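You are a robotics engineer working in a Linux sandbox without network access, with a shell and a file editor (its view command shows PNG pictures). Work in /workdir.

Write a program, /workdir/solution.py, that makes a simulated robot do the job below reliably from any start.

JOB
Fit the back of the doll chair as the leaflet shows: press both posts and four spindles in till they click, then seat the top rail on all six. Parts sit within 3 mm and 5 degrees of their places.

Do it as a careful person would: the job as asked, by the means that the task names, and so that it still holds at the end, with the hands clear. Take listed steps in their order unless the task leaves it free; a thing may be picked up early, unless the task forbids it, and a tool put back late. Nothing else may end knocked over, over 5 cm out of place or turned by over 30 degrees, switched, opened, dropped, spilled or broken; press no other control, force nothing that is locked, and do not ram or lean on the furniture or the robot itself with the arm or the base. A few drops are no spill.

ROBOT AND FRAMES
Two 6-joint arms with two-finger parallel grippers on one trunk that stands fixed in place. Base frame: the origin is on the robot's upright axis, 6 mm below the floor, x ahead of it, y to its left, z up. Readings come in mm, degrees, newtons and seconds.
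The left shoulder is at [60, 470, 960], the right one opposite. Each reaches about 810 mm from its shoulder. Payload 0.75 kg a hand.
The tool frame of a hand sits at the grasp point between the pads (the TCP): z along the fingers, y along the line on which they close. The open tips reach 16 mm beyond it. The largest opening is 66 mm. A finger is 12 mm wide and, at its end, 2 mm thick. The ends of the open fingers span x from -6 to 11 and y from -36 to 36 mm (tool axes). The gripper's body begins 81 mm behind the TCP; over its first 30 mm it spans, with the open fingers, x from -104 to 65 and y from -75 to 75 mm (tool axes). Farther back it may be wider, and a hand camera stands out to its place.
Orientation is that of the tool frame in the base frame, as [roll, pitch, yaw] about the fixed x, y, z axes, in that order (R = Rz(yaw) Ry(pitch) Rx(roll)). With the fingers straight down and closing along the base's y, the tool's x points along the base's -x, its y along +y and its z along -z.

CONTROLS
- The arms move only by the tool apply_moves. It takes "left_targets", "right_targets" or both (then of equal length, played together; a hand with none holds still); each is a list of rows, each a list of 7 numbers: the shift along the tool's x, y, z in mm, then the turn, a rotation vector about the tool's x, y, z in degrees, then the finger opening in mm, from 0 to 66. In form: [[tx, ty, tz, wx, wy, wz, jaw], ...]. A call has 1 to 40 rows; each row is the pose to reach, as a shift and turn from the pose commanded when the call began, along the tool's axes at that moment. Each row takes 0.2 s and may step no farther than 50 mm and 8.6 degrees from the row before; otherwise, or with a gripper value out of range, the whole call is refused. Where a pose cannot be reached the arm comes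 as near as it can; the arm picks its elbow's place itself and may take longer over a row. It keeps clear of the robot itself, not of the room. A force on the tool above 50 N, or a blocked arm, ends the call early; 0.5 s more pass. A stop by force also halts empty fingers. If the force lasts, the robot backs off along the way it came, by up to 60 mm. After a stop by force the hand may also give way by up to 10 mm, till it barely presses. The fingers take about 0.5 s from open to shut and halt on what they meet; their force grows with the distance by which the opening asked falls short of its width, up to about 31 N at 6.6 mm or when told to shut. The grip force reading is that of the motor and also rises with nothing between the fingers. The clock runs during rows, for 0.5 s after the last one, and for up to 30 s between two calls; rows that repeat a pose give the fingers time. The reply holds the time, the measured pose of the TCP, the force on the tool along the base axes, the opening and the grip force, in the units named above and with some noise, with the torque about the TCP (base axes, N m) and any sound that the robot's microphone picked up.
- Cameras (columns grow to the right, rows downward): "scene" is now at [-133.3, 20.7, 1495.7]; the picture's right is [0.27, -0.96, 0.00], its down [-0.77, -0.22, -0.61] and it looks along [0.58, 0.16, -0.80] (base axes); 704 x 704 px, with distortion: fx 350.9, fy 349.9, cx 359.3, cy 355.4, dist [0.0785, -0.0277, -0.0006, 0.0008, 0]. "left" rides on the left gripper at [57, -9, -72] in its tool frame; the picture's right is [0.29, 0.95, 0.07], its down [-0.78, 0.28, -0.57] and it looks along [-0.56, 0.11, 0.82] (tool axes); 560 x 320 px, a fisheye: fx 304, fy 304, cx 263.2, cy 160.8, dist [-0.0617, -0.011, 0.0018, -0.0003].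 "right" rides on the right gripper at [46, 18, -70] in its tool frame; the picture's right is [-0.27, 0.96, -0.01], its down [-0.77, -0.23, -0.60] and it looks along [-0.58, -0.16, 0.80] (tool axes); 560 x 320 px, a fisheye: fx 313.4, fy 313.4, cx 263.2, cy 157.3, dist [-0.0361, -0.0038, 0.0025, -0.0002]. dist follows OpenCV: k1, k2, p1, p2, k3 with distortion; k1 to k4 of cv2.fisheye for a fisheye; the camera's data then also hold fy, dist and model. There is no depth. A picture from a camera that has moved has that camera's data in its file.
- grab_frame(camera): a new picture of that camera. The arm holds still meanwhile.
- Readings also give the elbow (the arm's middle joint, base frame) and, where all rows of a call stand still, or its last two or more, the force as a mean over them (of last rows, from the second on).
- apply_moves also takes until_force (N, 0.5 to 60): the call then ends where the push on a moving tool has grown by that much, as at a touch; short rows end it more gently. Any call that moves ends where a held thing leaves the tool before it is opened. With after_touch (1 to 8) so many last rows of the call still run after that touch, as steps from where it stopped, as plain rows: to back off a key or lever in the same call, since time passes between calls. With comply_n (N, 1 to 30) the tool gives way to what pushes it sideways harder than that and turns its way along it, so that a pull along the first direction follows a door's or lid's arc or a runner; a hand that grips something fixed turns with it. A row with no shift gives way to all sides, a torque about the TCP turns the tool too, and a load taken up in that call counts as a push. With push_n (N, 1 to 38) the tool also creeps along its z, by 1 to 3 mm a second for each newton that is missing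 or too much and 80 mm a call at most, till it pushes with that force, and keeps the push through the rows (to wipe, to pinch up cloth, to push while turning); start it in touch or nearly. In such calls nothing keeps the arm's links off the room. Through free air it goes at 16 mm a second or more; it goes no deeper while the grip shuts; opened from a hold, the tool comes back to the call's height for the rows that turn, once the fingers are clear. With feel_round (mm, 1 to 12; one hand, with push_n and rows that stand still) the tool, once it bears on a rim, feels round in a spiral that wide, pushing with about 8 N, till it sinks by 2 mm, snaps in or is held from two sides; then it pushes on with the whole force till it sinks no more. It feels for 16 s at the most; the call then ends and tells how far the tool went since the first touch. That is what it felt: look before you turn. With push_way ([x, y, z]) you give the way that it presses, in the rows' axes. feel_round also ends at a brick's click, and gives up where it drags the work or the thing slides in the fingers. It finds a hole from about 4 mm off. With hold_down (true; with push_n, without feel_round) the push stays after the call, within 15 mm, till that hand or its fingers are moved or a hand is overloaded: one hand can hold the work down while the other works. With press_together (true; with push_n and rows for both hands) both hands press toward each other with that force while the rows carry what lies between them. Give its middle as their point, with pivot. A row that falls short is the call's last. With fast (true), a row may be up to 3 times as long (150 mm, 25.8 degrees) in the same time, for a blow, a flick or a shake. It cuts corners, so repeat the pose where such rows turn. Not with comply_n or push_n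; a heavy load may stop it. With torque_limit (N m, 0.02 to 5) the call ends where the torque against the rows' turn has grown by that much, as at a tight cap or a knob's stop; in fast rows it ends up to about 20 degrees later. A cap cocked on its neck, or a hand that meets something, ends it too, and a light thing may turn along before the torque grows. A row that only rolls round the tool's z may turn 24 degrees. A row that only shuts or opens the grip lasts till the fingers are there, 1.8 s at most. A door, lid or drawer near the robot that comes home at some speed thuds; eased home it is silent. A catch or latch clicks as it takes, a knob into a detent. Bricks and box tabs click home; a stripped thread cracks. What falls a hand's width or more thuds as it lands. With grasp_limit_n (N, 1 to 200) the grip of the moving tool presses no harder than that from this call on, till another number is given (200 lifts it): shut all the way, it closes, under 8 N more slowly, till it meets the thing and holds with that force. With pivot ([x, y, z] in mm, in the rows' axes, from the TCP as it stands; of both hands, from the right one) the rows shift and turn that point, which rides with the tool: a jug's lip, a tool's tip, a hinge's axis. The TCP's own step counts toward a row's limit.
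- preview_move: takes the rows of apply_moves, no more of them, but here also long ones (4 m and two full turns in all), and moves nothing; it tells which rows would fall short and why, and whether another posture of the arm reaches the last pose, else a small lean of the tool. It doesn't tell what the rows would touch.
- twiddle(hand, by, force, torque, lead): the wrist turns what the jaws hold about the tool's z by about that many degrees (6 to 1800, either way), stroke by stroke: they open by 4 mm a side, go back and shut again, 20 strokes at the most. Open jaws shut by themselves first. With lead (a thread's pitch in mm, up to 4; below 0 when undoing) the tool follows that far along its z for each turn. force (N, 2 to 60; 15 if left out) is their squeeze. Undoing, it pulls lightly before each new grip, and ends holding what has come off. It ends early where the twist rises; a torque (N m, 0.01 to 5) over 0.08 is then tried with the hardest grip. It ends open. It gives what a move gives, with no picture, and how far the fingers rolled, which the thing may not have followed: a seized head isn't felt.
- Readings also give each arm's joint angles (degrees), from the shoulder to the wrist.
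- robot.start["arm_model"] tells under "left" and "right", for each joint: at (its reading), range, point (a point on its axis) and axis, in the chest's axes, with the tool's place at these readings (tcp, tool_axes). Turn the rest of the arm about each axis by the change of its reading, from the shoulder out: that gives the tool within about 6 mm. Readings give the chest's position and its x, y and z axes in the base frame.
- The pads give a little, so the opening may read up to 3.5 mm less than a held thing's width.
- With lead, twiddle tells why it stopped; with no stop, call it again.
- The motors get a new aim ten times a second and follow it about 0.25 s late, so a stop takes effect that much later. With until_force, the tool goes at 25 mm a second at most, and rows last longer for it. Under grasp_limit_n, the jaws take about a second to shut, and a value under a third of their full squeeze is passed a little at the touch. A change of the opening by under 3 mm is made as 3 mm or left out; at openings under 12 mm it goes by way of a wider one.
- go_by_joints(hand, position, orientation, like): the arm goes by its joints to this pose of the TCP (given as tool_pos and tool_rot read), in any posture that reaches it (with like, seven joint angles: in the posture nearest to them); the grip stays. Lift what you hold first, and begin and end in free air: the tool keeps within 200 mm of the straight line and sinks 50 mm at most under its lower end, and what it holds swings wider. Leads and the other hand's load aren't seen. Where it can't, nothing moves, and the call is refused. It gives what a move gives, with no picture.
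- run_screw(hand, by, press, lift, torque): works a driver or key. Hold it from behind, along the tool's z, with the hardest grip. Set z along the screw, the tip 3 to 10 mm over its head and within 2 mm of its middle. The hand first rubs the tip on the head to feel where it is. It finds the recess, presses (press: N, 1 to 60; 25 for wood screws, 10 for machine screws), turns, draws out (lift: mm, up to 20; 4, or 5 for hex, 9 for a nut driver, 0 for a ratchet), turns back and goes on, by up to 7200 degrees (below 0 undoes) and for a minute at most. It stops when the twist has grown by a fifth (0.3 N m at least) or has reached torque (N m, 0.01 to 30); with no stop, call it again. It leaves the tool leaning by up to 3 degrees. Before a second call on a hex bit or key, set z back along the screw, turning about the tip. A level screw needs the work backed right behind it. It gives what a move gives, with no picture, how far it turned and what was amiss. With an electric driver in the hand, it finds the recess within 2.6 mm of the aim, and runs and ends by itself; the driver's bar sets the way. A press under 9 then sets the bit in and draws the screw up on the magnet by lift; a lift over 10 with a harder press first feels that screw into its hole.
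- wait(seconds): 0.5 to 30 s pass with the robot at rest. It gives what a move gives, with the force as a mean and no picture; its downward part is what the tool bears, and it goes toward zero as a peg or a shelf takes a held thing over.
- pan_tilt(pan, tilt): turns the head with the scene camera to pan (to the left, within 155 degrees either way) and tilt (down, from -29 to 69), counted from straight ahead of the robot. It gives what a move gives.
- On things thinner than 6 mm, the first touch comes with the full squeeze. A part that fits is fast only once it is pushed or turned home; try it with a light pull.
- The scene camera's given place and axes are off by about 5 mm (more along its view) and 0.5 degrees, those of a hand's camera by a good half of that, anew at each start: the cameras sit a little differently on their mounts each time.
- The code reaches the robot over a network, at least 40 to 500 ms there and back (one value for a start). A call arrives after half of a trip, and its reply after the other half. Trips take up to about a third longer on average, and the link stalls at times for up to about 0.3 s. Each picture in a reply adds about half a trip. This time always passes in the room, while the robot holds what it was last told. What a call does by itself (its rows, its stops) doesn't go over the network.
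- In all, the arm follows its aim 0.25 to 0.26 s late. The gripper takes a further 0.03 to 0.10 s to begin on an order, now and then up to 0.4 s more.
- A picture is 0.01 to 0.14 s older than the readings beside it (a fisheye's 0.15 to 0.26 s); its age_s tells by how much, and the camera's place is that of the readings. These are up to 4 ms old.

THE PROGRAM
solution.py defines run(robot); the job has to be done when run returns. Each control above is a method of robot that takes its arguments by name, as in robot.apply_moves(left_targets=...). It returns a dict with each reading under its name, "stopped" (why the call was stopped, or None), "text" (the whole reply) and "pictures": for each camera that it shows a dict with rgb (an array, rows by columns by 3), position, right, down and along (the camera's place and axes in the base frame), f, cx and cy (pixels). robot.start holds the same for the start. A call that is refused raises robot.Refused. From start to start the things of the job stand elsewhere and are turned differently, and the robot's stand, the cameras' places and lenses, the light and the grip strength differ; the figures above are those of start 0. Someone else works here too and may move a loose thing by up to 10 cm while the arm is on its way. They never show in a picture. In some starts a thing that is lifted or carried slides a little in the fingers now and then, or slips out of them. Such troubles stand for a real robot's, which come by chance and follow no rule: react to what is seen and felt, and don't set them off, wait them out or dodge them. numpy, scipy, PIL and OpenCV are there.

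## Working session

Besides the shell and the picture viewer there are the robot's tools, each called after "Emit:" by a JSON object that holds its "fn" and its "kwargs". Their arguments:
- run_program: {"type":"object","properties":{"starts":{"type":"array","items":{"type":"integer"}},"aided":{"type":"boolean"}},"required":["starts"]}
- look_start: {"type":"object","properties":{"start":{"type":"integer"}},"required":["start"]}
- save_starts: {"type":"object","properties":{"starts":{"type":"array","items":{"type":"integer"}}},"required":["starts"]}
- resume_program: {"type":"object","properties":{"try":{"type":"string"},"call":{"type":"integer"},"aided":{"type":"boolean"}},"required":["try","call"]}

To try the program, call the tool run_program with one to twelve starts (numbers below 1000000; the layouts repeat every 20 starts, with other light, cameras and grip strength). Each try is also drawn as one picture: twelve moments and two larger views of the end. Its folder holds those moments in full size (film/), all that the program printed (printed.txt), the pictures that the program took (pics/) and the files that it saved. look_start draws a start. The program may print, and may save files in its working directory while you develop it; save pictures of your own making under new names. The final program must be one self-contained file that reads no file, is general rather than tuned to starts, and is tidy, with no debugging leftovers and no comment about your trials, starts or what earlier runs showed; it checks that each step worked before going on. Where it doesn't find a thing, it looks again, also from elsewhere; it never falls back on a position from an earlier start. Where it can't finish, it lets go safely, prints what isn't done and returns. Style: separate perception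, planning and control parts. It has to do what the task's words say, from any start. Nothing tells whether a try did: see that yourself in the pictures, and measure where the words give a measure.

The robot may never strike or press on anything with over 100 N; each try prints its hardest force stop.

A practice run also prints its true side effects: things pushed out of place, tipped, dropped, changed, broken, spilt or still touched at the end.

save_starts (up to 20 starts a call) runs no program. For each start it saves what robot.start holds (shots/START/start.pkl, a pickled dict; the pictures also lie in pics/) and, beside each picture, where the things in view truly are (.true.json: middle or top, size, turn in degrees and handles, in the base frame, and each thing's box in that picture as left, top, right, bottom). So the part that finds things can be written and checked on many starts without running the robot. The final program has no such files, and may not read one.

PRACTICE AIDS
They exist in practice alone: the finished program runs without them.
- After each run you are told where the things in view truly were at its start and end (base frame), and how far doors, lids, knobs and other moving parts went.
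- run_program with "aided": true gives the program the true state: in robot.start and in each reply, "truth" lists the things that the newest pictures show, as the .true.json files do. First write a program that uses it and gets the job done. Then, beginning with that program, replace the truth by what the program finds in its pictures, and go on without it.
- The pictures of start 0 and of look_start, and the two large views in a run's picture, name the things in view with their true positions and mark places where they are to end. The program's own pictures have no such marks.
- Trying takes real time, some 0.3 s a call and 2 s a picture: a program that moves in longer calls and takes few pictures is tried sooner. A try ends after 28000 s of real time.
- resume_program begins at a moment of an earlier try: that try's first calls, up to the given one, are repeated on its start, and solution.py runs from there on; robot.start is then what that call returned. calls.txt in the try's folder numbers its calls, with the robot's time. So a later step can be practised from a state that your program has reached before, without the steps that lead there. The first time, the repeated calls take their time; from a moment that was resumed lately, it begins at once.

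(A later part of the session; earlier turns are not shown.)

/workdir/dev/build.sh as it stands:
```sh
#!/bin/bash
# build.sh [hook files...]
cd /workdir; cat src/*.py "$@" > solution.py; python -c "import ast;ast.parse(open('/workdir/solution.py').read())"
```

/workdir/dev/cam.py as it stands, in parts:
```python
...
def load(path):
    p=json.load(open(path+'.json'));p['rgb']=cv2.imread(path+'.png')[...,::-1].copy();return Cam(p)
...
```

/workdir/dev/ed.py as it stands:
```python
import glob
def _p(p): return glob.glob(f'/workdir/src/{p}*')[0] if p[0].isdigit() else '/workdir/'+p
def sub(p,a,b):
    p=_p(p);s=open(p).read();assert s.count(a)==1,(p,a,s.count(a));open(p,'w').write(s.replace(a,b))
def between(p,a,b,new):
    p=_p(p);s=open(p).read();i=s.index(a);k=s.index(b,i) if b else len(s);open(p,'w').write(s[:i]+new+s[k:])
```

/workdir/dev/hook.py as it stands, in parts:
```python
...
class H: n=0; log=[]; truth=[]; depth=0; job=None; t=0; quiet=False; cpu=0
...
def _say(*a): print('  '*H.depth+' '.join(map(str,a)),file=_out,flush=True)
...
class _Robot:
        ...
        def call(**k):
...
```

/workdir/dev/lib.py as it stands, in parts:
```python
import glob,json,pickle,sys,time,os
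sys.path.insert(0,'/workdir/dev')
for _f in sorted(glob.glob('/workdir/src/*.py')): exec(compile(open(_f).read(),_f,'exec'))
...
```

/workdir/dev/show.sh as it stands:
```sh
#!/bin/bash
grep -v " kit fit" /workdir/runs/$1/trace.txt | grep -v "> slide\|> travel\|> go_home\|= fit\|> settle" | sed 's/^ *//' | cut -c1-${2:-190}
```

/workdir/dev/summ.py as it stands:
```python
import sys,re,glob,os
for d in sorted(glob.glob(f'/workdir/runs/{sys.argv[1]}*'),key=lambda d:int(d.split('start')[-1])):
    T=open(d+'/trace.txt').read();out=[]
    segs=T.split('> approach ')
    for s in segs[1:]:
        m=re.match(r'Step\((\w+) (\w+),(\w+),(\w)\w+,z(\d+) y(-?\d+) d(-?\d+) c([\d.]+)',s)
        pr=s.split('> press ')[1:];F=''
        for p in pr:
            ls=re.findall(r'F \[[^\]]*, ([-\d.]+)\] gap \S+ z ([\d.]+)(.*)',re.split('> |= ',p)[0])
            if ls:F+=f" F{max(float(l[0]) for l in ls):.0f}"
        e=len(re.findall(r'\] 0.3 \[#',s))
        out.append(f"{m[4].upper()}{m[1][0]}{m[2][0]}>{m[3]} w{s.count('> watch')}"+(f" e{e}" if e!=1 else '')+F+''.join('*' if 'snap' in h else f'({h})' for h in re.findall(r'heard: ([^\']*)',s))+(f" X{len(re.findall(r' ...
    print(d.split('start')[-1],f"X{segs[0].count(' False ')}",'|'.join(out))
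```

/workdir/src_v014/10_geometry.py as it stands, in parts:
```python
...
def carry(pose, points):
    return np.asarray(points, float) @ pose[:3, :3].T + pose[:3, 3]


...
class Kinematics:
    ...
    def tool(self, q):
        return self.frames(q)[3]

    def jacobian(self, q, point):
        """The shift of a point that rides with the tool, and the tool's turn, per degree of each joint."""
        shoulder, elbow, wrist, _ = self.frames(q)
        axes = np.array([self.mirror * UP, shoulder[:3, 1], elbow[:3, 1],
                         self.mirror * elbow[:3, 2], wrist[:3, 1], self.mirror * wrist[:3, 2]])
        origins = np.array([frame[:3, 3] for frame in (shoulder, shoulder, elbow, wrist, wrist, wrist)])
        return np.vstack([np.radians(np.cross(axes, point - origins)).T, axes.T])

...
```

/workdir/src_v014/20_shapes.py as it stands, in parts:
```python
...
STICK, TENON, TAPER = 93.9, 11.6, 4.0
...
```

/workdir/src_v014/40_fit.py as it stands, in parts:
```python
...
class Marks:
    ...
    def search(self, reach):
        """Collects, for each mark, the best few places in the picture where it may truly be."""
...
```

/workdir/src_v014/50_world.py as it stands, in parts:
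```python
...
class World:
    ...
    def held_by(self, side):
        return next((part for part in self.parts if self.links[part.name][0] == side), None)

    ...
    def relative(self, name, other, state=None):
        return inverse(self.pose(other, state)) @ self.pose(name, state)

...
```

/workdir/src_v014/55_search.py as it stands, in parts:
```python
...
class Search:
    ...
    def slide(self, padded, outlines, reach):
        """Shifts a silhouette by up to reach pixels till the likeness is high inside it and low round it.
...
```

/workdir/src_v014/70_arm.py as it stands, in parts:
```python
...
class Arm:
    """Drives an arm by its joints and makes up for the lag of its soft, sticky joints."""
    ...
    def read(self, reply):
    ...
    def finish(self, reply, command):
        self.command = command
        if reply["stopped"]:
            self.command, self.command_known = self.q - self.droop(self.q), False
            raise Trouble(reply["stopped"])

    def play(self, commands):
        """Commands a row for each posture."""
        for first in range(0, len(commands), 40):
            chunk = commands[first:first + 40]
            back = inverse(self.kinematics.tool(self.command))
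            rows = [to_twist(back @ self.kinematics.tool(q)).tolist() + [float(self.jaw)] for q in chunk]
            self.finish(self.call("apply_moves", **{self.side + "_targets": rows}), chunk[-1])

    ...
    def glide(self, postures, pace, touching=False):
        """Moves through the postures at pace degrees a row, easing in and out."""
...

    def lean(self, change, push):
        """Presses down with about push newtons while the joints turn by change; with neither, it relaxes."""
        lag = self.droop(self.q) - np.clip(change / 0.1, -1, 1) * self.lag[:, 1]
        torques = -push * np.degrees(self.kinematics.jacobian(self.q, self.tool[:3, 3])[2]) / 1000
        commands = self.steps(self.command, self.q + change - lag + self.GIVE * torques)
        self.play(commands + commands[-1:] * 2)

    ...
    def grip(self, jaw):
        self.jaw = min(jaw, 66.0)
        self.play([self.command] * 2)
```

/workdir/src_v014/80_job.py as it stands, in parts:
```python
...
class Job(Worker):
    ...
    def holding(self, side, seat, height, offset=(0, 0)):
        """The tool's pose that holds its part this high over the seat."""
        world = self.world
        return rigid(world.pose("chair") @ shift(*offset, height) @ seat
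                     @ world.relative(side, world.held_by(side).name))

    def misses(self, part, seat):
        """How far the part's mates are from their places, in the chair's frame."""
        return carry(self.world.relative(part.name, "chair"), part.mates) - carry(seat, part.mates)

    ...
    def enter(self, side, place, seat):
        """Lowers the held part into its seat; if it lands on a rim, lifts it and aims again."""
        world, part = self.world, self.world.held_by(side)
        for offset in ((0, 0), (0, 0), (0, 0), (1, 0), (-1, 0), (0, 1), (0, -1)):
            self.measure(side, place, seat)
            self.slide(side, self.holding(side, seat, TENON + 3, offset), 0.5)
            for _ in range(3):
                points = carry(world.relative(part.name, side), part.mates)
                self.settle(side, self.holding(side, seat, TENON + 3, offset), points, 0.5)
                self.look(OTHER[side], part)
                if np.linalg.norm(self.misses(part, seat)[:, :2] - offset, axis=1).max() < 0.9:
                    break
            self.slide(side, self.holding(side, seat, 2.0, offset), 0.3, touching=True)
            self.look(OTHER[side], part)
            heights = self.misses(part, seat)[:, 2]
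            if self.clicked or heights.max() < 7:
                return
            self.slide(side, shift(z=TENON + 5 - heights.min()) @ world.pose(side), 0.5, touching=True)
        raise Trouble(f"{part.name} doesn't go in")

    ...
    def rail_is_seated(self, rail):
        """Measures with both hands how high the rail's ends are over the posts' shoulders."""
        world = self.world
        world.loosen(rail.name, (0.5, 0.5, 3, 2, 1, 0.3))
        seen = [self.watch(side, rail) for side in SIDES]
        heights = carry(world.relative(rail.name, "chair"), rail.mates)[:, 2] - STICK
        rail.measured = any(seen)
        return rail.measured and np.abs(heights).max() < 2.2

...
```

```bash
cd /workdir && for d in runs/014*; do grep -A30 "> rail_is_seated" $d/trace.txt | grep "right top rail \(fit\|False\|None\)" | sed 's/^ *//' | cut -c1-100; done; dev/show.sh 014_start20014 200 | awk '/> approach Step\(post 2/,/> press left/' | awk '/> enter/,0' | grep -v "^= \|> watch\|> measure" | sed 's/pinch//; s/(0\..s)//' | cut -c1-150
```

```text
#287 right top rail fit 134/151 s0.3  miss [[0.1, -0.5, -0.5], [0.5, -0.5, -0.4]] lean [0. 0.] doubt
#308 right top rail fit 169/187 s4.0  miss [[0.2, 0.0, -0.5], [0.7, 0.0, -0.5]] lean [-0.2  0. ] dou
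#309 right top rail fit 238/257 s3.1  miss [[0.4, -0.2, -0.4], [0.2, -0.2, -0.3]] lean [0.6 0.1] dou
#296 right top rail fit 119/130 s1.8  miss [[0.1, -0.3, -1.1], [-0.4, -0.3, -0.3]] lean [0.7 0.3] do
#291 right top rail fit 144/157 s4.1  miss [[0.4, 0.4, -0.6], [0.3, 0.4, -0.3]] lean [0.7 0.1] doubt
#259 right top rail fit 153/164 s1.1  miss [[0.3, -0.2, -0.6], [0.7, -0.2, -0.4]] lean [-0.3  0.1] d
#309 right top rail fit 153/169 s2.2  miss [[-0.1, -0.2, -0.4], [0.4, -0.2, -0.5]] lean [ 0.4 -0. ] 
#377 right top rail fit 168/188 s2.7  miss [[-0.2, -0.0, -0.4], [0.4, -0.0, -0.4]] lean [ 0.5 -0. ] 
#423 right top rail fit 150/165 s3.0  miss [[0.7, 0.5, -0.6], [0.2, 0.5, -0.3]] lean [0.6 0.1] doubt
#391 right top rail fit 204/223 s4.7  miss [[-0.0, 0.6, -0.5], [-0.2, 0.6, -0.3]] lean [0.5 0.1] dou
#339 right top rail fit 167/186 s1.7  miss [[0.5, -0.1, -0.7], [0.4, -0.1, -0.3]] lean [0.5 0.2] dou
#277 right top rail fit 160/175 s1.4  miss [[0.5, -0.1, -0.8], [0.6, -0.1, -0.5]] lean [0.5 0.1] dou
> enter left h0 [53.7 64.8  0. ] [#61 t140]
#62 left post 2 fit 72/78 s0.5   z55.3 y0.1 d1.5 dip 53.8 0.1 miss [[1.3, 0.3, 20.2]] lean [-0.1 -0.1] doubt 0.64 
#63 r 23 t 146.8 F [-9.5, -10.8, 0.8] gap 66.1 z 940.1  
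#64 right post 2 fit 93/100 s1.6   z55.5 y0.4 d0.5 dip 56.0 1.8 miss [[0.8, -2.1, 20.0]] lean [-0.   2.7] doubt 1.42 
#65 r 17 t 152.1 F [-16.1, -10.3, -4.9] gap 66.1 z 1018.7  
#66 right post 2 fit 66/71 s3.5   z55.9 y0.3 d0.5 dip 55.7 0.0 miss [[2.2, -0.7, 19.5]] lean [-1.3  1.4] doubt 0.64 
#67 r 27 t 159.7 F [0.8, 2.6, 2.4] gap 66.1 z 932.0  
#68 right post 2 fit 65/66 s1.0   z55.9 y0.2 d0.5 dip 55.7 0.1 miss [[2.1, -0.8, 19.7]] lean [-1.3  1.4] doubt 0.44 
#69 l 7 t 162.1 F [-13.2, 9.9, -2.4] gap 15.4 z 941.2  
#70 l 2 t 163.1 F [1.5, 0.2, -1.1] gap 15.4 z 940.8  
#71 l 2 t 164.1 F [4.9, -2.8, -5.9] gap 15.4 z 939.7  
#72 l 2 t 165.1 F [6.9, -5.2, -4.1] gap 15.4 z 941.1  
#73 l 2 t 166.1 F [9.2, -7.7, -2.2] gap 15.4 z 941.2  
#74 right post 2 fit 66/66 s1.3   z55.7 y0.1 d0.5 dip 55.7 0.1 miss [[-0.2, -0.3, 15.3]] lean [-0.1 -0. ] doubt 0.49 
#75 l 7 t 168.8 F [5.3, -4.2, 13.0] gap 15.4 z 937.7  
#76 right post 2 fit 59/64 s2.2   z55.8 y0.1 d0.6 dip 53.4 0.3 miss [[1.9, -2.9, 11.9]] lean [ 0.6 -0.5] doubt 0.93 
#77 l 5 t 170.8 F [1.2, -1.3, -6.6] gap 15.4 z 944.5  
#78 left post 2 fit 74/80 s1.7   z54.9 y0.0 d0.9 dip 51.9 0.5 miss [[2.6, -2.2, 18.9]] lean [ 1.1 -1.7] doubt 0.60 
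#79 r 18 t 176.7 F [0.9, 2.4, 4.9] gap 66.1 z 938.5  
#80 right post 2 fit 92/101 s1.3   z54.5 y0.2 d0.8 dip 53.6 2.6 miss [[1.7, -5.0, 19.6]] lean [2.  0.9] doubt 1.18 
#81 r 17 t 182.1 F [-16.4, -10.7, -5.4] gap 66.1 z 1017.9  
#82 right post 2 fit 69/78 s6.4   z55.0 y0.0 d0.8 dip 53.2 0.5 miss [[3.3, -3.3, 19.0]] lean [ 0.4 -0.6] doubt 0.58 
#83 r 27 t 189.6 F [-0.7, -5.2, 3.6] gap 66.1 z 931.8  
#84 right post 2 fit 60/61 s1.6   z54.9 y0.1 d0.6 dip 53.2 0.5 miss [[3.3, -3.3, 19.1]] lean [ 0.4 -0.5] doubt 0.42 
#85 l 7 t 192.0 F [13.3, -9.9, -0.5] gap 15.4 z 942.3  
#86 l 2 t 193.0 F [8.2, -7.3, 0.8] gap 15.4 z 940.9  
#87 right post 2 fit 60/64 s0.9   z54.9 y0.0 d0.6 dip 53.2 0.5 miss [[-0.5, 0.0, 15.4]] lean [ 0.1 -0.2] doubt 0.49 
#88 l 7 t 195.3 F [1.1, 0.8, 11.7] gap 15.4 z 937.5  
#89 right post 2 fit 57/64 s1.5   z54.9 y-0.0 d1.1 dip 51.6 0.7 miss [[2.7, -1.7, 12.2]] lean [ 0.3 -0.5] doubt 0.93 
#90 l 3 t 196.9 F [-1.4, 1.0, -8.1] gap 15.4 z 941.3  
#91 left post 2 fit 79/89 s1.5   z54.9 y0.0 d1.2 dip 50.2 0.4 miss [[3.4, -1.1, 16.4]] lean [ 0.6 -1.7] doubt 0.62 
#92 r 19 t 203.0 F [-1.1, 1.9, 4.6] gap 66.1 z 934.8  
#93 right post 2 fit 100/101 s4.1   z55.1 y-0.0 d0.7 dip 51.2 0.3 miss [[4.0, -1.9, 16.2]] lean [-0.1 -0.9] doubt 0.27 
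#94 l 7 t 205.4 F [13.5, -10.6, -0.6] gap 15.4 z 940.4  
#95 l 2 t 206.4 F [-10.6, 8.3, -2.7] gap 15.4 z 941.9  
#96 l 2 t 207.4 F [2.8, -2.4, 5.0] gap 15.4 z 939.9  
#97 right post 2 fit 104/107 s2.9   z55.3 y0.0 d0.8 dip 51.3 0.4 miss [[0.1, -0.9, 14.6]] lean [0.1 0.3] doubt 0.33 
#98 l 2 t 208.8 F [2.3, -1.0, -1.5] gap 15.4 z 939.4  
#99 right post 2 fit 100/102 s0.4   z55.3 y0.0 d0.8 dip 51.4 0.4 miss [[0.1, -0.1, 14.0]] lean [0.1 0.1] doubt 0.33 
#100 l 7 t 211.1 F [-1.5, 2.1, 9.9] gap 15.4 z 935.6  
#101 right post 2 fit 96/98 s1.5   z55.4 y0.1 d0.8 dip 49.8 0.5 miss [[0.6, -0.2, 10.1]] lean [ 0.4 -0.8] doubt 0.75 
#102 l 5 t 213.2 F [-0.9, 0.6, -7.7] gap 15.4 z 941.8  
#103 left post 2 fit 79/89 s1.7   z55.0 y0.0 d1.3 dip 48.7 0.5 miss [[0.3, 0.7, 17.0]] lean [ 0.7 -1.8] doubt 0.64 
#104 r 13 t 217.6 F [0.9, 0.7, -7.5] gap 66.1 z 990.8  
#105 right post 2 fit 76/79 s2.5   z55.3 y-0.0 d0.9 dip 49.6 0.4 miss [[0.8, 0.2, 16.7]] lean [ 0.1 -1.1] doubt 0.32 
#106 l 5 t 219.6 F [14.2, -9.1, -0.6] gap 15.4 z 940.6  
#107 right post 2 fit 81/83 s0.6   z55.4 y-0.0 d0.9 dip 49.6 0.4 miss [[1.1, -0.5, 15.4]] lean [-0.2 -0. ] doubt 0.32 
#108 l 7 t 222.0 F [5.0, -3.1, 14.2] gap 15.4 z 936.9  
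#109 right post 2 fit 70/75 s1.2   z55.7 y-0.0 d1.1 dip 47.9 0.3 miss [[2.9, -2.2, 11.4]] lean [ 0.2 -0.2] doubt 0.70 
#110 l 5 t 224.1 F [-2.9, 0.3, -8.6] gap 15.4 z 940.7  
#111 left post 2 fit 81/93 s2.1   z54.9 y0.1 d1.4 dip 47.0 0.6 miss [[2.0, -1.6, 16.1]] lean [ 0.8 -0.9] doubt 0.63 
#112 r 13 t 228.5 F [-0.5, 0.8, 4.2] gap 66.1 z 938.6  
#113 right post 2 fit 99/104 s1.8   z55.0 y0.0 d1.0 dip 47.7 0.5 miss [[2.4, -2.1, 15.9]] lean [ 0.3 -0.4] doubt 0.27 
#114 l 7 t 230.9 F [14.3, -10.5, -1.5] gap 15.4 z 939.2  
#115 right post 2 fit 98/106 s0.5   z55.1 y0.0 d1.1 dip 47.8 0.6 miss [[-0.4, -0.3, 14.4]] lean [ 0.1 -0.1] doubt 0.30 
#116 l 7 t 233.3 F [2.6, -2.1, 4.3] gap 15.4 z 926.1  
#117 right post 2 fit 82/86 s1.1   z55.3 y0.1 d1.2 dip 47.8 0.7 miss [[0.2, -0.2, 1.0]] lean [-0.1  0.1] doubt 0.76 
> press left [498.6 105.8 929.9] 11 [#117 t233]
```

```bash
cd /workdir && cat > dev/land.py <<'EOF'
import sys,re,glob,numpy as np
for d in sorted(sum((glob.glob(f'/workdir/runs/{a}*') for a in sys.argv[1:]),[])):
    L=open(d+'/trace.txt').read().split('\n')
    for i,l in enumerate(L):
        m=re.search(r'> slide (\w+) \[(.*?)\] 0.3 \[#',l)
        if not m: continue
        p=np.array(m[2].split(),float);sh=np.array([60,470 if m[1]=='left' else -470]);r=p[:2]-sh;R=np.linalg.norm(r);r/=R
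        g=lambda rng:next(x for x in (L[k] for k in rng) if ' miss ' in x)
        b,a=g(range(i,0,-1)),g(range(i,len(L)))
        yaw=np.radians(float(re.search(r'board \[.*?\] (\S+)',next(x for x in L[i:] if ' board ' in x))[1]));c,s=np.cos(yaw),np.sin(yaw);r=np.array([c*r[0]+s*r[1],-s*r[0]+c*r[1]]);t=np.array([-r[1],r[0]])
        f=lambda x:np.mean(eval(re.search(r'miss (\[\[.*?\]\])',x)[1]),axis=0)
        B,A=f(b),f(a);F=eval(re.search(r'F (\[.*?\])',L[i+1])[1])
        F0=eval(re.search(r'F (\[.*?\])',next(x for x in L[i::-1] if re.search(r'#\d+ '+m[1][0]+' ',x)))[1]);r0=(p[:2]-sh)/R
        if A[2]>7: print(d[14:],m[1][0],a.split()[2][:2],f'R{R:.0f} before r{B[:2]@r:+.1f} t{B[:2]@t:+.1f} z{B[2]:.1f} Fr{F0[:2]@r0:+.0f} | after r{A[:2]@r:+.1f} t{A[:2]@t:+.1f} z{A[2]:.1f} Fr{F[:2]@r0:+.0f} Fz{F[2]:.0f}')
EOF
python dev/land.py 013 014
```

```text
014_start13000 l po R603 before r+0.3 t-0.4 z14.9 Fr-21 | after r+2.3 t-0.9 z12.3 Fr+5 Fz12
014_start15003 l po R730 before r+0.1 t+0.3 z15.9 Fr-30 | after r+1.8 t+1.6 z12.6 Fr+16 Fz10
014_start20014 l po R572 before r+0.0 t-0.4 z15.3 Fr+12 | after r+3.3 t-1.0 z11.9 Fr+7 Fz13
014_start20014 l po R571 before r-0.4 t-0.3 z15.4 Fr+11 | after r+3.2 t+0.4 z12.2 Fr+0 Fz12
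014_start20014 l po R571 before r+0.1 t-0.0 z14.0 Fr+2 | after r+0.6 t+0.2 z10.1 Fr-2 Fz10
014_start20014 l po R571 before r+1.2 t+0.3 z15.4 Fr+17 | after r+3.6 t+0.1 z11.4 Fr+6 Fz14
014_start20014 r sp R697 before r-0.7 t-0.2 z13.2 Fr-1 | after r-1.1 t-1.9 z11.0 Fr+8 Fz10
014_start20014 r sp R660 before r-0.3 t+0.1 z13.5 Fr+10 | after r+1.4 t-1.1 z11.8 Fr+7 Fz12
014_start21012 r sp R758 before r+0.2 t-0.6 z14.3 Fr+13 | after r+1.1 t-0.1 z10.5 Fr+3 Fz6
014_start21012 r sp R758 before r+0.2 t-0.2 z13.4 Fr+24 | after r+1.0 t+0.3 z10.6 Fr+4 Fz5
014_start21012 r sp R758 before r+0.5 t+0.2 z15.6 Fr-0 | after r+1.3 t+0.2 z10.8 Fr+6 Fz5
014_start21012 r sp R758 before r+0.5 t-1.5 z14.6 Fr+6 | after r+1.6 t-2.4 z11.7 Fr+5 Fz5
014_start22005 l po R719 before r-0.6 t+0.2 z15.4 Fr-17 | after r+2.1 t+1.7 z12.2 Fr+11 Fz9
014_start22005 r sp R616 before r+0.6 t+0.0 z14.9 Fr-18 | after r+2.3 t-1.0 z12.0 Fr+9 Fz12
014_start24017 r sp R730 before r+0.7 t-1.0 z14.3 Fr-22 | after r+2.7 t-1.2 z10.2 Fr-6 Fz4
```

```bash
cd /workdir && cat > /tmp/e2.py <<'EOF'
import sys;sys.path.insert(0,'/workdir/dev')
from ed import *
sub('70','''    def lean(self, change, push):''','''    def sink(self, depth):
        """Lowers the tool by the shoulder alone, so that the other joints' friction can't spoil the aim."""
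        rise = self.kinematics.jacobian(self.q, self.tool[:3, 3])[2, 1]
        self.glide([self.q - (0, depth / rise, 0, 0, 0, 0)], 0.25, touching=True)

    def lean(self, change, push):''')
sub('80','''            self.slide(side, self.holding(side, seat, 2.0, offset), 0.3, touching=True)
''','''            self.arms[side].sink(self.misses(part, seat)[:, 2].mean() - TENON + TAPER)
            self.slide(side, self.holding(side, seat, 2.0, offset), 0.3, touching=True)
''')
sub('80','return rail.measured and np.abs(heights).max() < 2.2','return rail.measured and heights.max() < 1.5')
EOF
python /tmp/e2.py && cat >> dev/hook.py <<'EOF'
_sink=Arm.sink
def sink(a,depth):
    w=H.job.world;p=w.held_by(a.side);m=lambda:carry(w.relative(p.name,'chair'),p.mates).mean(axis=0);q,b=a.q,m();_sink(a,depth);_say('SINK',a.side,f'{depth:.1f}',(m()-b).round(1),(a.q-q).round(2))
Arm.sink=sink
EOF
dev/build.sh dev/hook.py
```

```text
(no output)
```

Emit:
{"fn": "run_program", "kwargs": {"starts": [20014,21012]}}

```text
start 20014: the program ran to its end; ended at 644 s after 328 calls; force stops 0; side effects: none; picture: runs/015_start20014/film.png
truly, at the start (base frame, mm): top rail middle [476.0, 258.0, 777.0], turned -145.0 degrees; back post middle [355.0, 298.0, 822.0], turned 64.0 degrees; back post middle [354.0, 221.0, 822.0], turned 131.0 degrees; spindle middle [353.0, -125.0, 822.0], turned -76.0 degrees; spindle middle [353.0, -202.0, 822.0], turned 114.0 degrees; spindle middle [449.0, -125.0, 822.0], turned -13.0 degrees; spindle middle [449.0, -202.0, 822.0], turned -87.0 degrees; doll chair middle [440.0, 38.0, 812.0], turned -90.0 degrees; chair work board middle [421.0, 38.0, 757.0], turned -90.0 degrees; chair leaflet middle [705.0, -178.0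, 861.0], turned -88.0 degrees
truly, at the end (base frame, mm): top rail middle [497.0, 38.0, 980.0], turned 90.0 degrees; back post middle [496.0, -28.0, 913.0], turned 104.0 degrees; back post middle [496.0, 103.0, 913.0], turned 88.0 degrees; spindle middle [496.0, 0.0, 913.0], turned -43.0 degrees; spindle middle [496.0, 50.0, 913.0], turned 75.0 degrees; spindle middle [496.0, 25.0, 913.0], turned -73.0 degrees; spindle middle [496.0, 75.0, 913.0], turned -140.0 degrees; doll chair middle [441.0, 38.0, 812.0], turned -90.0 degrees
All six sticks have clicked home and the top rail is seated.
END calls 328 t 643.6 cpu 71

start 21012: the program ran to its end; ended at 774 s after 397 calls; force stops 0; side effects: none; picture: runs/015_start21012/film.png
truly, at the start (base frame, mm): top rail middle [623.0, 240.0, 770.0], turned 88.0 degrees; back post middle [506.0, 331.0, 814.0], turned -153.0 degrees; back post middle [491.0, 257.0, 814.0], turned -157.0 degrees; spindle middle [425.0, -76.0, 814.0], turned 49.0 degrees; spindle middle [410.0, -150.0, 814.0], turned 83.0 degrees; spindle middle [517.0, -95.0, 814.0], turned -159.0 degrees; spindle middle [503.0, -169.0, 814.0], turned 113.0 degrees; folded teal t-shirt middle [337.0, -617.0, 761.0]; folded teal t-shirt middle [345.0, -619.0, 741.0]; doll chair middle [539.0, 64.0, 804.0], turned -101.0 degrees; chair work board middle [521.0, 68.0, 750.0], turned -101.0 degrees
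truly, at the end (base frame, mm): top rail middle [594.0, 54.0, 969.0], turned 79.0 degrees; back post middle [581.0, -9.0, 904.0], turned -125.0 degrees; back post middle [606.0, 117.0, 904.0], turned -133.0 degrees; spindle middle [601.0, 90.0, 904.0], turned 74.0 degrees; spindle middle [586.0, 18.0, 904.0], turned 110.0 degrees; spindle middle [591.0, 42.0, 904.0], turned 130.0 degrees; spindle middle [596.0, 66.0, 904.0], turned 61.0 degrees; doll chair middle [540.0, 65.0, 805.0], turned -101.0 degrees; folded teal t-shirt middle [337.0, -617.0, 761.0]
All six sticks have clicked home and the top rail is seated.
END calls 397 t 774.4 cpu 92
```

```bash
cd /workdir && python dev/summ.py 015; python dev/land.py 015; grep -h SINK runs/015*/trace.txt | sed 's/^ *//'
```

```text
20014 X1 Lp1>h5 w2 F14 F21*|Lp2>h0 w4 F14 F13*|Rs4>h1 w1 F13 F21*|Rs2>h2 w1 F14 F25*|Rs3>h3 w1 F13 F19*|Ls1>h4 w4 F11 F25*|Ltr>C w4 F26
21012 X1 Lp1>h5 w3 F14 F26*|Lp2>h0 w4 F12 F31*|Ls1>h1 w4 F11 F18*|Rs4>h2 w1 F11 F15*|Rs3>h3 w1 F12 F19*|Ls2>h4 w8 e2 F16 F20*|Ltr>r0 w2 F10|Rtr>C w3 F20
015_start21012 l sp R696 before r-0.2 t-0.0 z13.6 Fr-10 | after r+1.5 t+1.0 z12.7 Fr-1 Fz8
SINK left 7.8 [ 0.3 -0.  -4.1] [-0.01  0.14  0.54 -0.05 -0.67 -0.08]
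SINK left 8.3 [-0.2  0.4 -5.5] [ 0.    0.55  0.06  0.02 -0.19 -0.12]
SINK right 6.3 [-0.7 -0.3 -2.1] [ 0.    0.02  0.28  0.07 -0.2  -0.2 ]
SINK right 7.1 [ 0.6 -0.2 -2.2] [ 0.01  0.17  0.12 -0.35 -0.22  0.4 ]
SINK right 7.2 [-0.3 -0.7 -6.8] [ 0.    0.59  0.05 -0.08 -0.11 -0.08]
SINK left 5.9 [-0.   0.1 -5.7] [-0.04  0.51  0.07 -0.12 -0.17  0.32]
SINK left 7.7 [ 1.1  0.  -5.1] [ 0.02  0.85 -0.74 -0.28  0.37  0.37]
SINK left 8.4 [-0.5 -0.6 -4.2] [ 0.04  0.3   0.12  0.04 -0.24  0.09]
SINK left 8.1 [-0.9 -0.3 -4.5] [ 0.09  0.39 -0.01 -0.15  0.02  0.19]
SINK left 7.4 [-0.2  1.2 -8.3] [ 0.06  0.88 -0.12 -0.56  0.22  0.45]
SINK right 7.2 [-0.2 -0.1 -3.1] [-0.01  0.17  0.21 -0.54 -0.17  0.82]
SINK right 5.5 [ 0.1 -0.4 -2.5] [ 0.03  0.56 -0.8   0.29  0.61 -0.29]
SINK left 6.0 [ 0.7 -0.  -1.1] [ 0.01  0.21 -0.04 -0.53  0.11  0.57]
SINK left 6.2 [-1.  -0.3 -3.3] [ 0.15  0.13  0.51 -1.09  0.06  1.27]
SINK left 6.7 [-2.4  0.6 -6.1] [-0.03  0.31  0.58  0.18 -0.2  -0.43]
SINK right 8.0 [ 0.5  0.3 -9. ] [ 0.    0.87 -0.33 -0.13 -0.01  0.3 ]
```

```bash
cd /workdir && python - <<'EOF'
import sys;sys.path.insert(0,'/workdir/dev')
from ed import *
sub('80','[:, 2].mean() - TENON + TAPER)','[:, 2].mean() - TENON / 2)')
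EOF
cat > dev/jumps.py <<'EOF'
import sys,re,glob,numpy as np
for d in sorted(sum((glob.glob(f'/workdir/runs/{a}*') for a in sys.argv[1:]),[])):
    out=[]
    for s in open(d+'/trace.txt').read().split('> approach ')[1:]:
        z0=float(re.search(r',z(\d+)',s)[1]);s=s.split('> press')[0]
        V=np.array(re.findall(r'fit .*pinch z(\S+) y\S+ d(\S+) dip (\S+)',s),float)
        if len(V):out.append('%+.0f/%.0f,%.0f,%.0f'%(V[0,0]-z0,*np.ptp(V,axis=0)))
    print(d[14:],' '.join(out))
EOF
python dev/jumps.py 013 014 015
```

```text
013_start1005 -2/2,0,3 -1/1,1,2 -1/1,1,1 -2/0,1,1 -0/1,0,1 +0/1,1,2 -0/2,4,1 -1/0,0,1
013_start12013 -0/0,0,1 -0/1,2,3 -0/1,1,1 -0/1,0,1 -0/1,0,1 +0/0,1,1 -0/4,4,1 -2/6,2,2
014_start13000 -0/3,1,3 +0/0,1,1 +0/1,2,2 +1/2,0,2 +0/1,1,3 -0/1,0,2 +1/0,1,1
014_start14002 -0/1,1,2 -0/0,2,2 +0/1,0,2 +0/0,0,1 +1/1,1,1 -3/1,2,1 -0/2,5,1
014_start15003 +0/4,2,3 +0/1,0,1 +1/1,1,2 -0/0,0,1 -1/2,1,1 +2/0,1,2 -0/3,2,3
014_start16006 -1/1,1,2 -0/0,0,1 -1/2,1,1 +0/0,1,1 -0/1,0,1 -1/1,0,0 -1/0,2,1
014_start17007 -1/1,2,2 -1/1,1,2 -0/2,1,1 +0/2,2,5 -2/1,1,1 -1/2,1,3 -2/0,3,1
014_start18008 -0/2,0,1 -2/0,1,1 +1/0,0,1 +0/2,0,2 +1/0,1,2 +1/0,1,1 -0/0,1,1
014_start19011 +0/2,1,2 -0/0,1,1 -1/2,0,2 +2/0,0,1 -0/0,0,2 -1/0,1,1 +1/0,1,1
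014_start20014 -0/1,1,2 -1/1,1,9 -0/1,1,4 +1/0,0,1 +0/1,0,3 -1/1,0,3 +1/0,1,1
014_start21012 -1/1,1,2 -2/1,1,2 -0/1,0,2 +1/1,1,3 +2/0,1,1 +0/1,0,2 -1/2,5,2 -2/0,0,0
014_start22005 -1/3,1,4 -1/2,2,2 -1/0,1,4 -0/1,0,1 +0/1,0,1 +1/0,1,2 +2/0,0,0 -2/0,1,1
014_start23013 +1/2,0,2 +0/1,2,3 -0/0,0,1 -1/0,1,1 -1/1,0,2 -1/0,0,1 -1/0,1,0 +1/2,2,1
014_start24017 -1/3,2,3 +0/1,0,1 -0/2,2,3 -2/0,2,1 -1/0,1,2 -2/1,0,2 +0/0,2,1
015_start20014 -1/1,1,2 -2/1,2,3 -1/0,0,0 +0/0,0,1 +0/0,0,1 -0/1,1,2 -0/0,1,0
015_start21012 -0/1,0,2 -1/1,1,2 -1/1,0,2 -0/1,0,2 -0/0,1,2 -0/3,4,5 +1/1,4,2 -1/0,0,0
```

```bash
cd /workdir && cat > dev/fault.py <<'EOF'

# ---------------------------------------------------------------- fault injection (development only)
import json
def _layout(start):
    t=start['truth'];t=t['things'] if isinstance(t,dict) else t
    c=lambda t:np.array([x for x in t if x['name']=='doll chair'][0]['centre'][:2])
    return min(range(20),key=lambda k:np.linalg.norm(c(t)-c(json.load(open(f'/workdir/shots/{k}/pics/000_scene.true.json'))['things'])))
class Fa: plan={};count={}
def _due(name):
    Fa.count[name]=Fa.count.get(name,0)+1;f=Fa.plan.get(f'{name}{Fa.count[name]}')
    if f:_say('FAULT',name,f)
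    return f
def _act(j,side,f):
    w=j.world;a=j.arms[side]
    if f[0]=='drop': a.grip(a.gap+14);a.play([a.command]*2);a.grip(0)
    if f[0]=='slide':   # the belief is wrong by this twist about the pinch
        w.state=w.state.copy();w.state[w.slots[w.held_by(side).name]]+=f[1]
    if f[0]=='move':
        w.state=w.state.copy();w.state[w.slots[f[1]][[0,1,5]]]+=f[2]
    if f[0]=='stop':
        a.finish(j.call('apply_moves',**{side+'_targets':[[*(a.kinematics.tool(a.command)[2,:3]*-d),0,0,0,a.jaw] for d in range(8,200,8)]}),a.command)
def _wrap(name,after=False):
    f=getattr(Job,name)
    def g(j,*a,**k):
        side=a[0].side if isinstance(a[0],Step) else a[0];x=_due(name)
        if x and x[0]=='skip':return
        if x and not after:_act(j,side,x)
        r=f(j,*a,**k)
        if x and after:_act(j,side,x)
        return r
    setattr(Job,name,g)
for _n in ('approach','bring','enter','press','press_on_shoulder'):_wrap(_n)
_run2=run
def run(robot):
    Fa.plan=eval(open('/workdir/dev/faults.txt').read()).get(_layout(robot.start),{});_run2(robot)
EOF
cat > dev/faults.txt <<'EOF'
{8:{'approach1':('move','board',(-30,50,5)),'bring2':('slide',(4,0,-4,0,9,0)),'enter3':('slide',(-4,0,4,0,-12,0)),'press4':('skip',),'press_on_shoulder1':('skip',),'approach9':('move','top rail',(20,70,25))},
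 11:{'press1':('stop',),'bring7':('drop',),'press_on_shoulder2':('skip',)},
 0:{'bring3':('drop',)},
 7:{'enter1':('drop',)}}
EOF
dev/build.sh dev/hook.py dev/fault.py
```

```text
(no output)
```

Emit:
{"fn": "run_program", "kwargs": {"starts": [8,11,0,7], "aided": true}}

```text
start 8: the program ran to its end; ended at 595 s after 313 calls; force stops 0; side effects: none; picture: runs/016_start8/film.png
truly, at the start (base frame, mm): top rail middle [453.0, 370.0, 783.0], turned -8.0 degrees; back post middle [334.0, 392.0, 826.0], turned -149.0 degrees; back post middle [345.0, 318.0, 826.0], turned 75.0 degrees; spindle middle [395.0, -14.0, 826.0], turned -53.0 degrees; spindle middle [406.0, -87.0, 826.0], turned -151.0 degrees; spindle middle [487.0, 0.0, 826.0], turned 136.0 degrees; spindle middle [498.0, -73.0, 826.0], turned -180.0 degrees; doll chair middle [454.0, 156.0, 817.0], turned -81.0 degrees; chair work board middle [435.0, 153.0, 763.0], turned -81.0 degrees
truly, at the end (base frame, mm): top rail middle [508.0, 164.0, 980.0], turned -81.0 degrees; back post middle [517.0, 101.0, 915.0], turned -104.0 degrees; back post middle [498.0, 226.0, 915.0], turned 104.0 degrees; spindle middle [513.0, 128.0, 915.0], turned -62.0 degrees; spindle middle [506.0, 176.0, 915.0], turned -157.0 degrees; spindle middle [509.0, 152.0, 915.0], turned 106.0 degrees; spindle middle [502.0, 200.0, 915.0], turned -151.0 degrees; doll chair middle [454.0, 156.0, 817.0], turned -81.0 degrees; chair work board middle [436.0, 153.0, 763.0], turned -81.0 degrees; folded teal t-shirt middle [506.0, -565.0, 775.0]; folded teal t-shirt middle [504.0, -557.0, 755.0]
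Trouble: post 1 hasn't gone home.
Trouble: post 2 hasn't gone home.
Trouble: top rail is not where it was.
All six sticks have clicked home and the top rail is seated.
END calls 313 t 594.6 cpu 62

start 11: the program ran to its end; ended at 737 s after 364 calls; force stops 1, the hardest at 50 N; side effects: none; picture: runs/016_start11/film.png
truly, at the start (base frame, mm): top rail middle [458.0, 314.0, 786.0], turned 94.0 degrees; back post middle [328.0, 349.0, 830.0], turned 19.0 degrees; back post middle [331.0, 272.0, 830.0], turned -50.0 degrees; spindle middle [347.0, -75.0, 830.0], turned -71.0 degrees; spindle middle [351.0, -152.0, 830.0], turned 24.0 degrees; spindle middle [444.0, -71.0, 830.0], turned -93.0 degrees; spindle middle [447.0, -148.0, 830.0], turned -51.0 degrees; doll chair middle [426.0, 93.0, 820.0], turned -87.0 degrees; chair work board middle [407.0, 92.0, 765.0], turned -87.0 degrees
truly, at the end (base frame, mm): top rail middle [482.0, 87.0, 992.0], turned 93.0 degrees; back post middle [485.0, 25.0, 922.0], turned 73.0 degrees; back post middle [479.0, 156.0, 927.0], turned -24.0 degrees; spindle middle [484.0, 53.0, 923.0], turned -75.0 degrees; spindle middle [482.0, 103.0, 925.0], turned 37.0 degrees; spindle middle [483.0, 78.0, 924.0], turned -113.0 degrees; spindle middle [481.0, 128.0, 926.0], turned -8.0 degrees; doll chair middle [426.0, 92.0, 823.0], turned -87.0 degrees; folded teal t-shirt middle [436.0, -605.0, 776.0]; chair work board middle [407.0, 92.0, 765.0], turned -87.0 degrees
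Trouble: stopped in row 24 (left hand): the force on the tool passed its limit at 50 N (the readings are from after the stop); the commanded pose is now the measured one.
Trouble: spindle 1 hasn't gone home.
Trouble: top rail has left the fingers.
All six sticks have clicked home and the top rail is seated.
END calls 364 t 736.8 cpu 72

start 0: the program ran to its end; ended at 383 s after 167 calls; force stops 0; side effects: none; picture: runs/016_start0/film.png
truly, at the start (base frame, mm): top rail middle [431.0, 339.0, 785.0], turned 84.0 degrees; back post middle [310.0, 364.0, 829.0], turned 92.0 degrees; back post middle [330.0, 290.0, 829.0], turned -105.0 degrees; spindle middle [417.0, -43.0, 829.0], turned 3.0 degrees; spindle middle [436.0, -117.0, 829.0], turned 164.0 degrees; spindle middle [509.0, -18.0, 829.0], turned 107.0 degrees; spindle middle [528.0, -92.0, 829.0], turned 23.0 degrees; doll chair middle [459.0, 136.0, 819.0], turned -75.0 degrees; folded teal t-shirt middle [597.0, -523.0, 775.0]; folded teal t-shirt middle [605.0, -522.0, 756.0]; chair work board middle [440.0, 132.0, 764.0], turned -75.0 degrees
truly, at the end (base frame, mm): top rail middle [431.0, 339.0, 785.0], turned 84.0 degrees; back post middle [529.0, 87.0, 920.0], turned 154.0 degrees; back post middle [496.0, 213.0, 920.0], turned -31.0 degrees; spindle middle [489.0, 124.0, 881.0], turned 85.0 degrees; spindle middle [436.0, -117.0, 829.0], turned 164.0 degrees; spindle middle [509.0, -18.0, 829.0], turned 107.0 degrees; spindle middle [528.0, -92.0, 829.0], turned 23.0 degrees; doll chair middle [459.0, 136.0, 820.0], turned -75.0 degrees; chair work board middle [440.0, 132.0, 764.0], turned -75.0 degrees
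Trouble: spindle 1 hasn't gone home.
Trouble: spindle 1 is not where it was.
Trouble: no hand can get at spindle 1 and bring it to its place.
Trouble: no hand can get at spindle 1 and bring it to its place.
Trouble: no hand can get at spindle 1 and bring it to its place.
Trouble: no hand can get at spindle 1 and bring it to its place.
Not fitted: spindle 1, spindle 2, spindle 3, spindle 4, top rail.
END calls 167 t 382.8 cpu 40

start 7: the program ran to its end; ended at 492 s after 181 calls; force stops 0; side effects: none; picture: runs/016_start7/film.png
truly, at the start (base frame, mm): top rail middle [447.0, 258.0, 782.0], turned 3.0 degrees; back post middle [319.0, 309.0, 825.0], turned 100.0 degrees; back post middle [330.0, 235.0, 825.0], turned 149.0 degrees; spindle middle [382.0, -97.0, 825.0], turned 70.0 degrees; spindle middle [393.0, -171.0, 825.0], turned 60.0 degrees; spindle middle [474.0, -83.0, 825.0], turned 68.0 degrees; spindle middle [486.0, -157.0, 825.0], turned -48.0 degrees; doll chair middle [441.0, 72.0, 815.0], turned -81.0 degrees; folded teal t-shirt middle [478.0, -637.0, 773.0]; folded teal t-shirt middle [486.0, -633.0, 753.0]; chair work board middle [422.0, 70.0, 762.0], turned -81.0 degrees
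truly, at the end (base frame, mm): top rail middle [447.0, 258.0, 782.0], turned 3.0 degrees; back post middle [595.0, -26.0, 752.0], turned 11.0 degrees; back post middle [330.0, 235.0, 825.0], turned 149.0 degrees; spindle middle [382.0, -97.0, 825.0], turned 70.0 degrees; spindle middle [393.0, -171.0, 825.0], turned 60.0 degrees; spindle middle [474.0, -83.0, 825.0], turned 68.0 degrees; spindle middle [486.0, -157.0, 825.0], turned -48.0 degrees; doll chair middle [441.0, 72.0, 816.0], turned -81.0 degrees
Trouble: post 1 has left the fingers.
Trouble: post 1 is not to be seen.
Trouble: post 1 is not to be seen.
Trouble: post 1 is not to be seen.
Trouble: post 1 is not to be seen.
Trouble: post 1 is not to be seen.
Not fitted: post 1, post 2, spindle 1, spindle 2, spindle 3, spindle 4, top rail.
END calls 181 t 491.8 cpu 42
```

```bash
cd /workdir && dev/show.sh 016_start0 160 | awk '/FAULT/,/no hand can/' | grep -v "^= \|> watch\|> measure" | sed 's/pinch//; s/(0\..s)//' | head -n 90
```

```text
FAULT bring ('drop',)
#98 l 2 t 244.9 F [1.73, -4.97, -6.6] gap 26.4 z 877.6  
#99 l 2 t 246.1 F [1.73, -6.02, -6.52] gap 26.4 z 877.6  
#100 l 2 t 247.6 F [1.87, -5.74, -1.66] gap 10.8 z 877.7  
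> bring left h4 [ 53.7 -36.9   0. ] [#100 t248]
#101 l 19 t 252.3 F [4.9, -15.1, 5.6] gap 11.4 z 978.9  
#102 left spindle 1 False err [-2.5  7.3 35.3] tilt 2.3/7  z55.4 y-0.1 d0.0 dip 37.0 0.2 miss [[-59.8, 10.0, 45.9]] lean [-0.3  2.2] doubt 1.58 
#103 l 13 t 256.6 F [-4.2, 5.2, 2.4] gap 10.5 z 945.6  
> enter left h4 [ 53.7 -36.9   0. ] [#103 t257]
#104 left spindle 1 False err [28.7  0.4 19.9] tilt 0.6/50  z55.4 y-0.1 d0.0 dip 37.0 0.2 miss [[3.4, 3.0, 11.5]] lean [ 0.3 -0.5] doubt 1.60 
#105 r 27 t 264.2 F [-14.0, -11.2, -0.1] gap 66.0 z 943.9  
#106 right spindle 1 False err [29.8  0.5 19.5] tilt 0.6/50  z55.4 y-0.1 d0.0 dip 37.0 0.2 miss [[3.4, 3.1, 11.1]] lean [ 0.3 -0.5] doubt 1.61 
#107 r 11 t 268.7 F [-1.4, -0.1, 3.2] gap 66.0 z 913.9  
#108 right spindle 1 False err [29.8  0.5 19.4] tilt 0.6/50  z55.4 y-0.1 d0.0 dip 37.0 0.2 miss [[3.5, 3.2, 11.0]] lean [ 0.2 -0.6] doubt 1.61 
#109 r 11 t 273.6 F [4.1, 2.5, -6.0] gap 66.0 z 945.1  
#110 right spindle 1 False err [29.9  0.4 19.4] tilt 0.7/50  z55.4 y-0.1 d0.0 dip 37.0 0.2 miss [[3.4, 3.1, 11.0]] lean [ 0.3 -0.6] doubt 1.61 
#111 r 11 t 278.3 F [1.3, 1.8, 3.9] gap 66.0 z 915.1  
#112 right spindle 1 False err [29.9  0.4 19.3] tilt 0.7/50  z55.4 y-0.1 d0.0 dip 37.0 0.2 miss [[3.4, 3.1, 10.9]] lean [ 0.4 -0.6] doubt 1.61 
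#113 l 5 t 281.4 F [12.3, -9.9, -2.3] gap 10.8 z 942.1  
#114 l 2 t 282.7 F [-1.5, 3.0, -6.6] gap 10.8 z 944.6  
#115 l 2 t 283.9 F [8.8, -10.5, -4.4] gap 10.8 z 942.2  
#116 l 2 t 285.2 F [0.2, 0.8, -8.3] gap 10.8 z 943.2  
#117 l 2 t 286.5 F [0.2, 0.0, -6.3] gap 10.8 z 945.8  
#118 l 2 t 287.7 F [-1.3, 0.2, -6.8] gap 10.8 z 947.0  
#119 l 2 t 289.1 F [0.6, -1.2, -5.7] gap 10.8 z 947.9  
#120 right spindle 1 False err [30.8 -0.4 19.3] tilt 0.1/53  z55.4 y-0.1 d0.0 dip 37.0 0.2 miss [[-0.1, 0.7, 13.9]] lean [ 0.1 -0.1] doubt 1.67 
#121 l 5 t 291.8 F [-5.1, 6.0, 2.3] gap 10.8 z 943.7  
SINK left 8.1 [-0.1 -0.4 -4.2] [ 0.04  0.47  0.06 -0.51 -0.07  0.9 ]
#122 l 5 t 293.6 F [0.6, -1.7, 6.3] gap 10.8 z 940.4  
#123 right spindle 1 False err [30.9  0.1 18. ] tilt 0.6/54  z55.4 y-0.1 d0.0 dip 37.0 0.2 miss [[1.5, 0.2, 6.6]] lean [-0.3  0.5] doubt 3.01 
> press left [516.3 118.5 935.8] 11 [#123 t294]
#124 l 3 t 296.2 F [-6.26, 8.92, 1.51] gap 10.8 z 933.8  
#125 l 3 t 297.7 F [2.28, -2.62, 4.95] gap 10.8 z 921.3  
#126 l 3 t 299.2 F [3.84, -4.79, -1.08] gap 10.8 z 921.4  
> let_go left h4 [ 53.7 -36.9   0. ] [#126 t299]
#127 l 2 t 300.6 F [4.33, -5.28, -1.41] gap 14.7 z 921.4  
> secure left spindle 1 [#127 t301]
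> press_on_shoulder left spindle 1 [#127 t301]
#128 l 13 t 304.1 F [1.4, 0.5, -8.8] gap 14.7 z 987.0  
#129 l 2 t 305.4 F [-7.7, 7.0, -1.9] gap 14.7 z 986.6  
#130 l 2 t 306.6 F [-4.7, 6.2, 1.1] gap 14.7 z 987.1  
#131 l 2 t 308.3 F [-8.07, 9.74, -1.64] gap 0.0 z 988.2  
#132 l 2 t 309.7 F [-6.55, 9.15, -1.03] gap 15.0 z 988.8  
#133 l 3 t 311.2 F [-6.8, 8.8, -2.9] gap 15.0 z 989.2  
#134 l 2 t 312.7 F [-7.55, 9.29, -3.33] gap 0.0 z 989.3  
#135 l 2 t 314.2 F [-5.91, 8.49, -2.56] gap 15.0 z 989.2  
#136 l 3 t 315.6 F [7.3, -8.4, -3.1] gap 15.0 z 992.9  
#137 l 2 t 316.9 F [6.6, -9.3, 0.9] gap 15.0 z 991.5  
#138 l 2 t 318.8 F [6.46, -8.43, 1.2] gap 0.0 z 991.5  
#139 l 2 t 320.0 F [6.34, -7.86, 1.17] gap 15.0 z 991.5  
> back_off left [#139 t320]
#140 l 11 t 323.1 F [10.5, -12.2, -1.7] gap 15.0 z 1025.9  
!! Trouble("spindle 1 hasn't gone home")
> recover [#140 t323]
#141 l 3 t 324.6 F [4.44, -5.88, 0.1] gap 15.0 z 1026.1  
#142 r 3 t 326.1 F [1.66, 0.64, -0.59] gap 66.0 z 915.2  
> advance spindle 1,spindle 2,spindle 3,spindle 4 [#142 t326]
> review [#142 t326]
#143 scene check 6 fit 246/257 s3.3
> spot_loose_parts [#143 t326]
#143 scene check 1 fit 123/135 s1.7
> approach Step(spindle 1,h4,left,z107 y3 d30 c0.9) [#143 t326]
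#144 r 29 t 333.5 F [8.8, 2.8, 4.4] gap 66.0 z 1110.0  
#145 l 2 t 334.9 F [1.59, -2.35, -1.61] gap 20.1 z 1025.3  
#146 l 11 t 338.2 F [8.1, -13.3, 0.1] gap 20.1 z 1028.7  
#147 left spindle 1 False err [31.  -6.  41.8] tilt 0.0/91 miss [[0.0, 0.0, 1.3]] lean [-0.  0.] doubt 0.26 
!! Trouble('spindle 1 is not where it was')
> recover [#147 t338]
#148 l 3 t 340.4 F [5.04, -7.12, 0.54] gap 20.1 z 1028.8  
#149 r 3 t 341.9 F [-2.16, -1.37, -2.25] gap 66.0 z 1110.1  
> advance spindle 1,spindle 2,spindle 3,spindle 4 [#149 t342]
> review [#149 t342]
#150 scene check 6 fit 295/322 s9.0
> spot_loose_parts [#150 t342]
> find_part spindle 1 [458.9, 139.7, 874.5] 450 [#150 t342]
#150 scene check 1 fit 122/133 s1.7
> locate spindle 1 [#150 t342]
> peer_at [708.1, -100.4, 754.4] [#150 t342]
#151 l 19 t 348.1 F [7.7, -3.0, 3.2] gap 20.1 z 1112.1  
#152 r 29 t 354.9 F [-19.2, 0.4, 1.8] gap 66.0 z 849.4  
> inspect right spindle 1 [708.1, -100.4, 754.4] 40 [#152 t355]
#153 right kit None board [458.9 139.7 874.4] 15.1 1.0016 chair [-0.3  0.2 -0.2] err [-2.1  3.4  0.4] 
> find_part spindle 1 [708.1, -100.4, 754.4] 40 [#153 t355]
> peer_at [703.5, -90.4, 754.4] [#153 t355]
#154 r 17 t 360.6 F [13.4, 5.9, -2.9] gap 66.0 z 903.3  
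#155 right spindle 1 fit 53/73 s1.2 err [176.6   3.1 -74.8] tilt 91.9/0 miss [[174.2, 12.4, -16.0]] lean [ -3.  -57.2] doubt 1.69 
!! Trouble('no hand can get at spindle 1 and bring it to its place')
```

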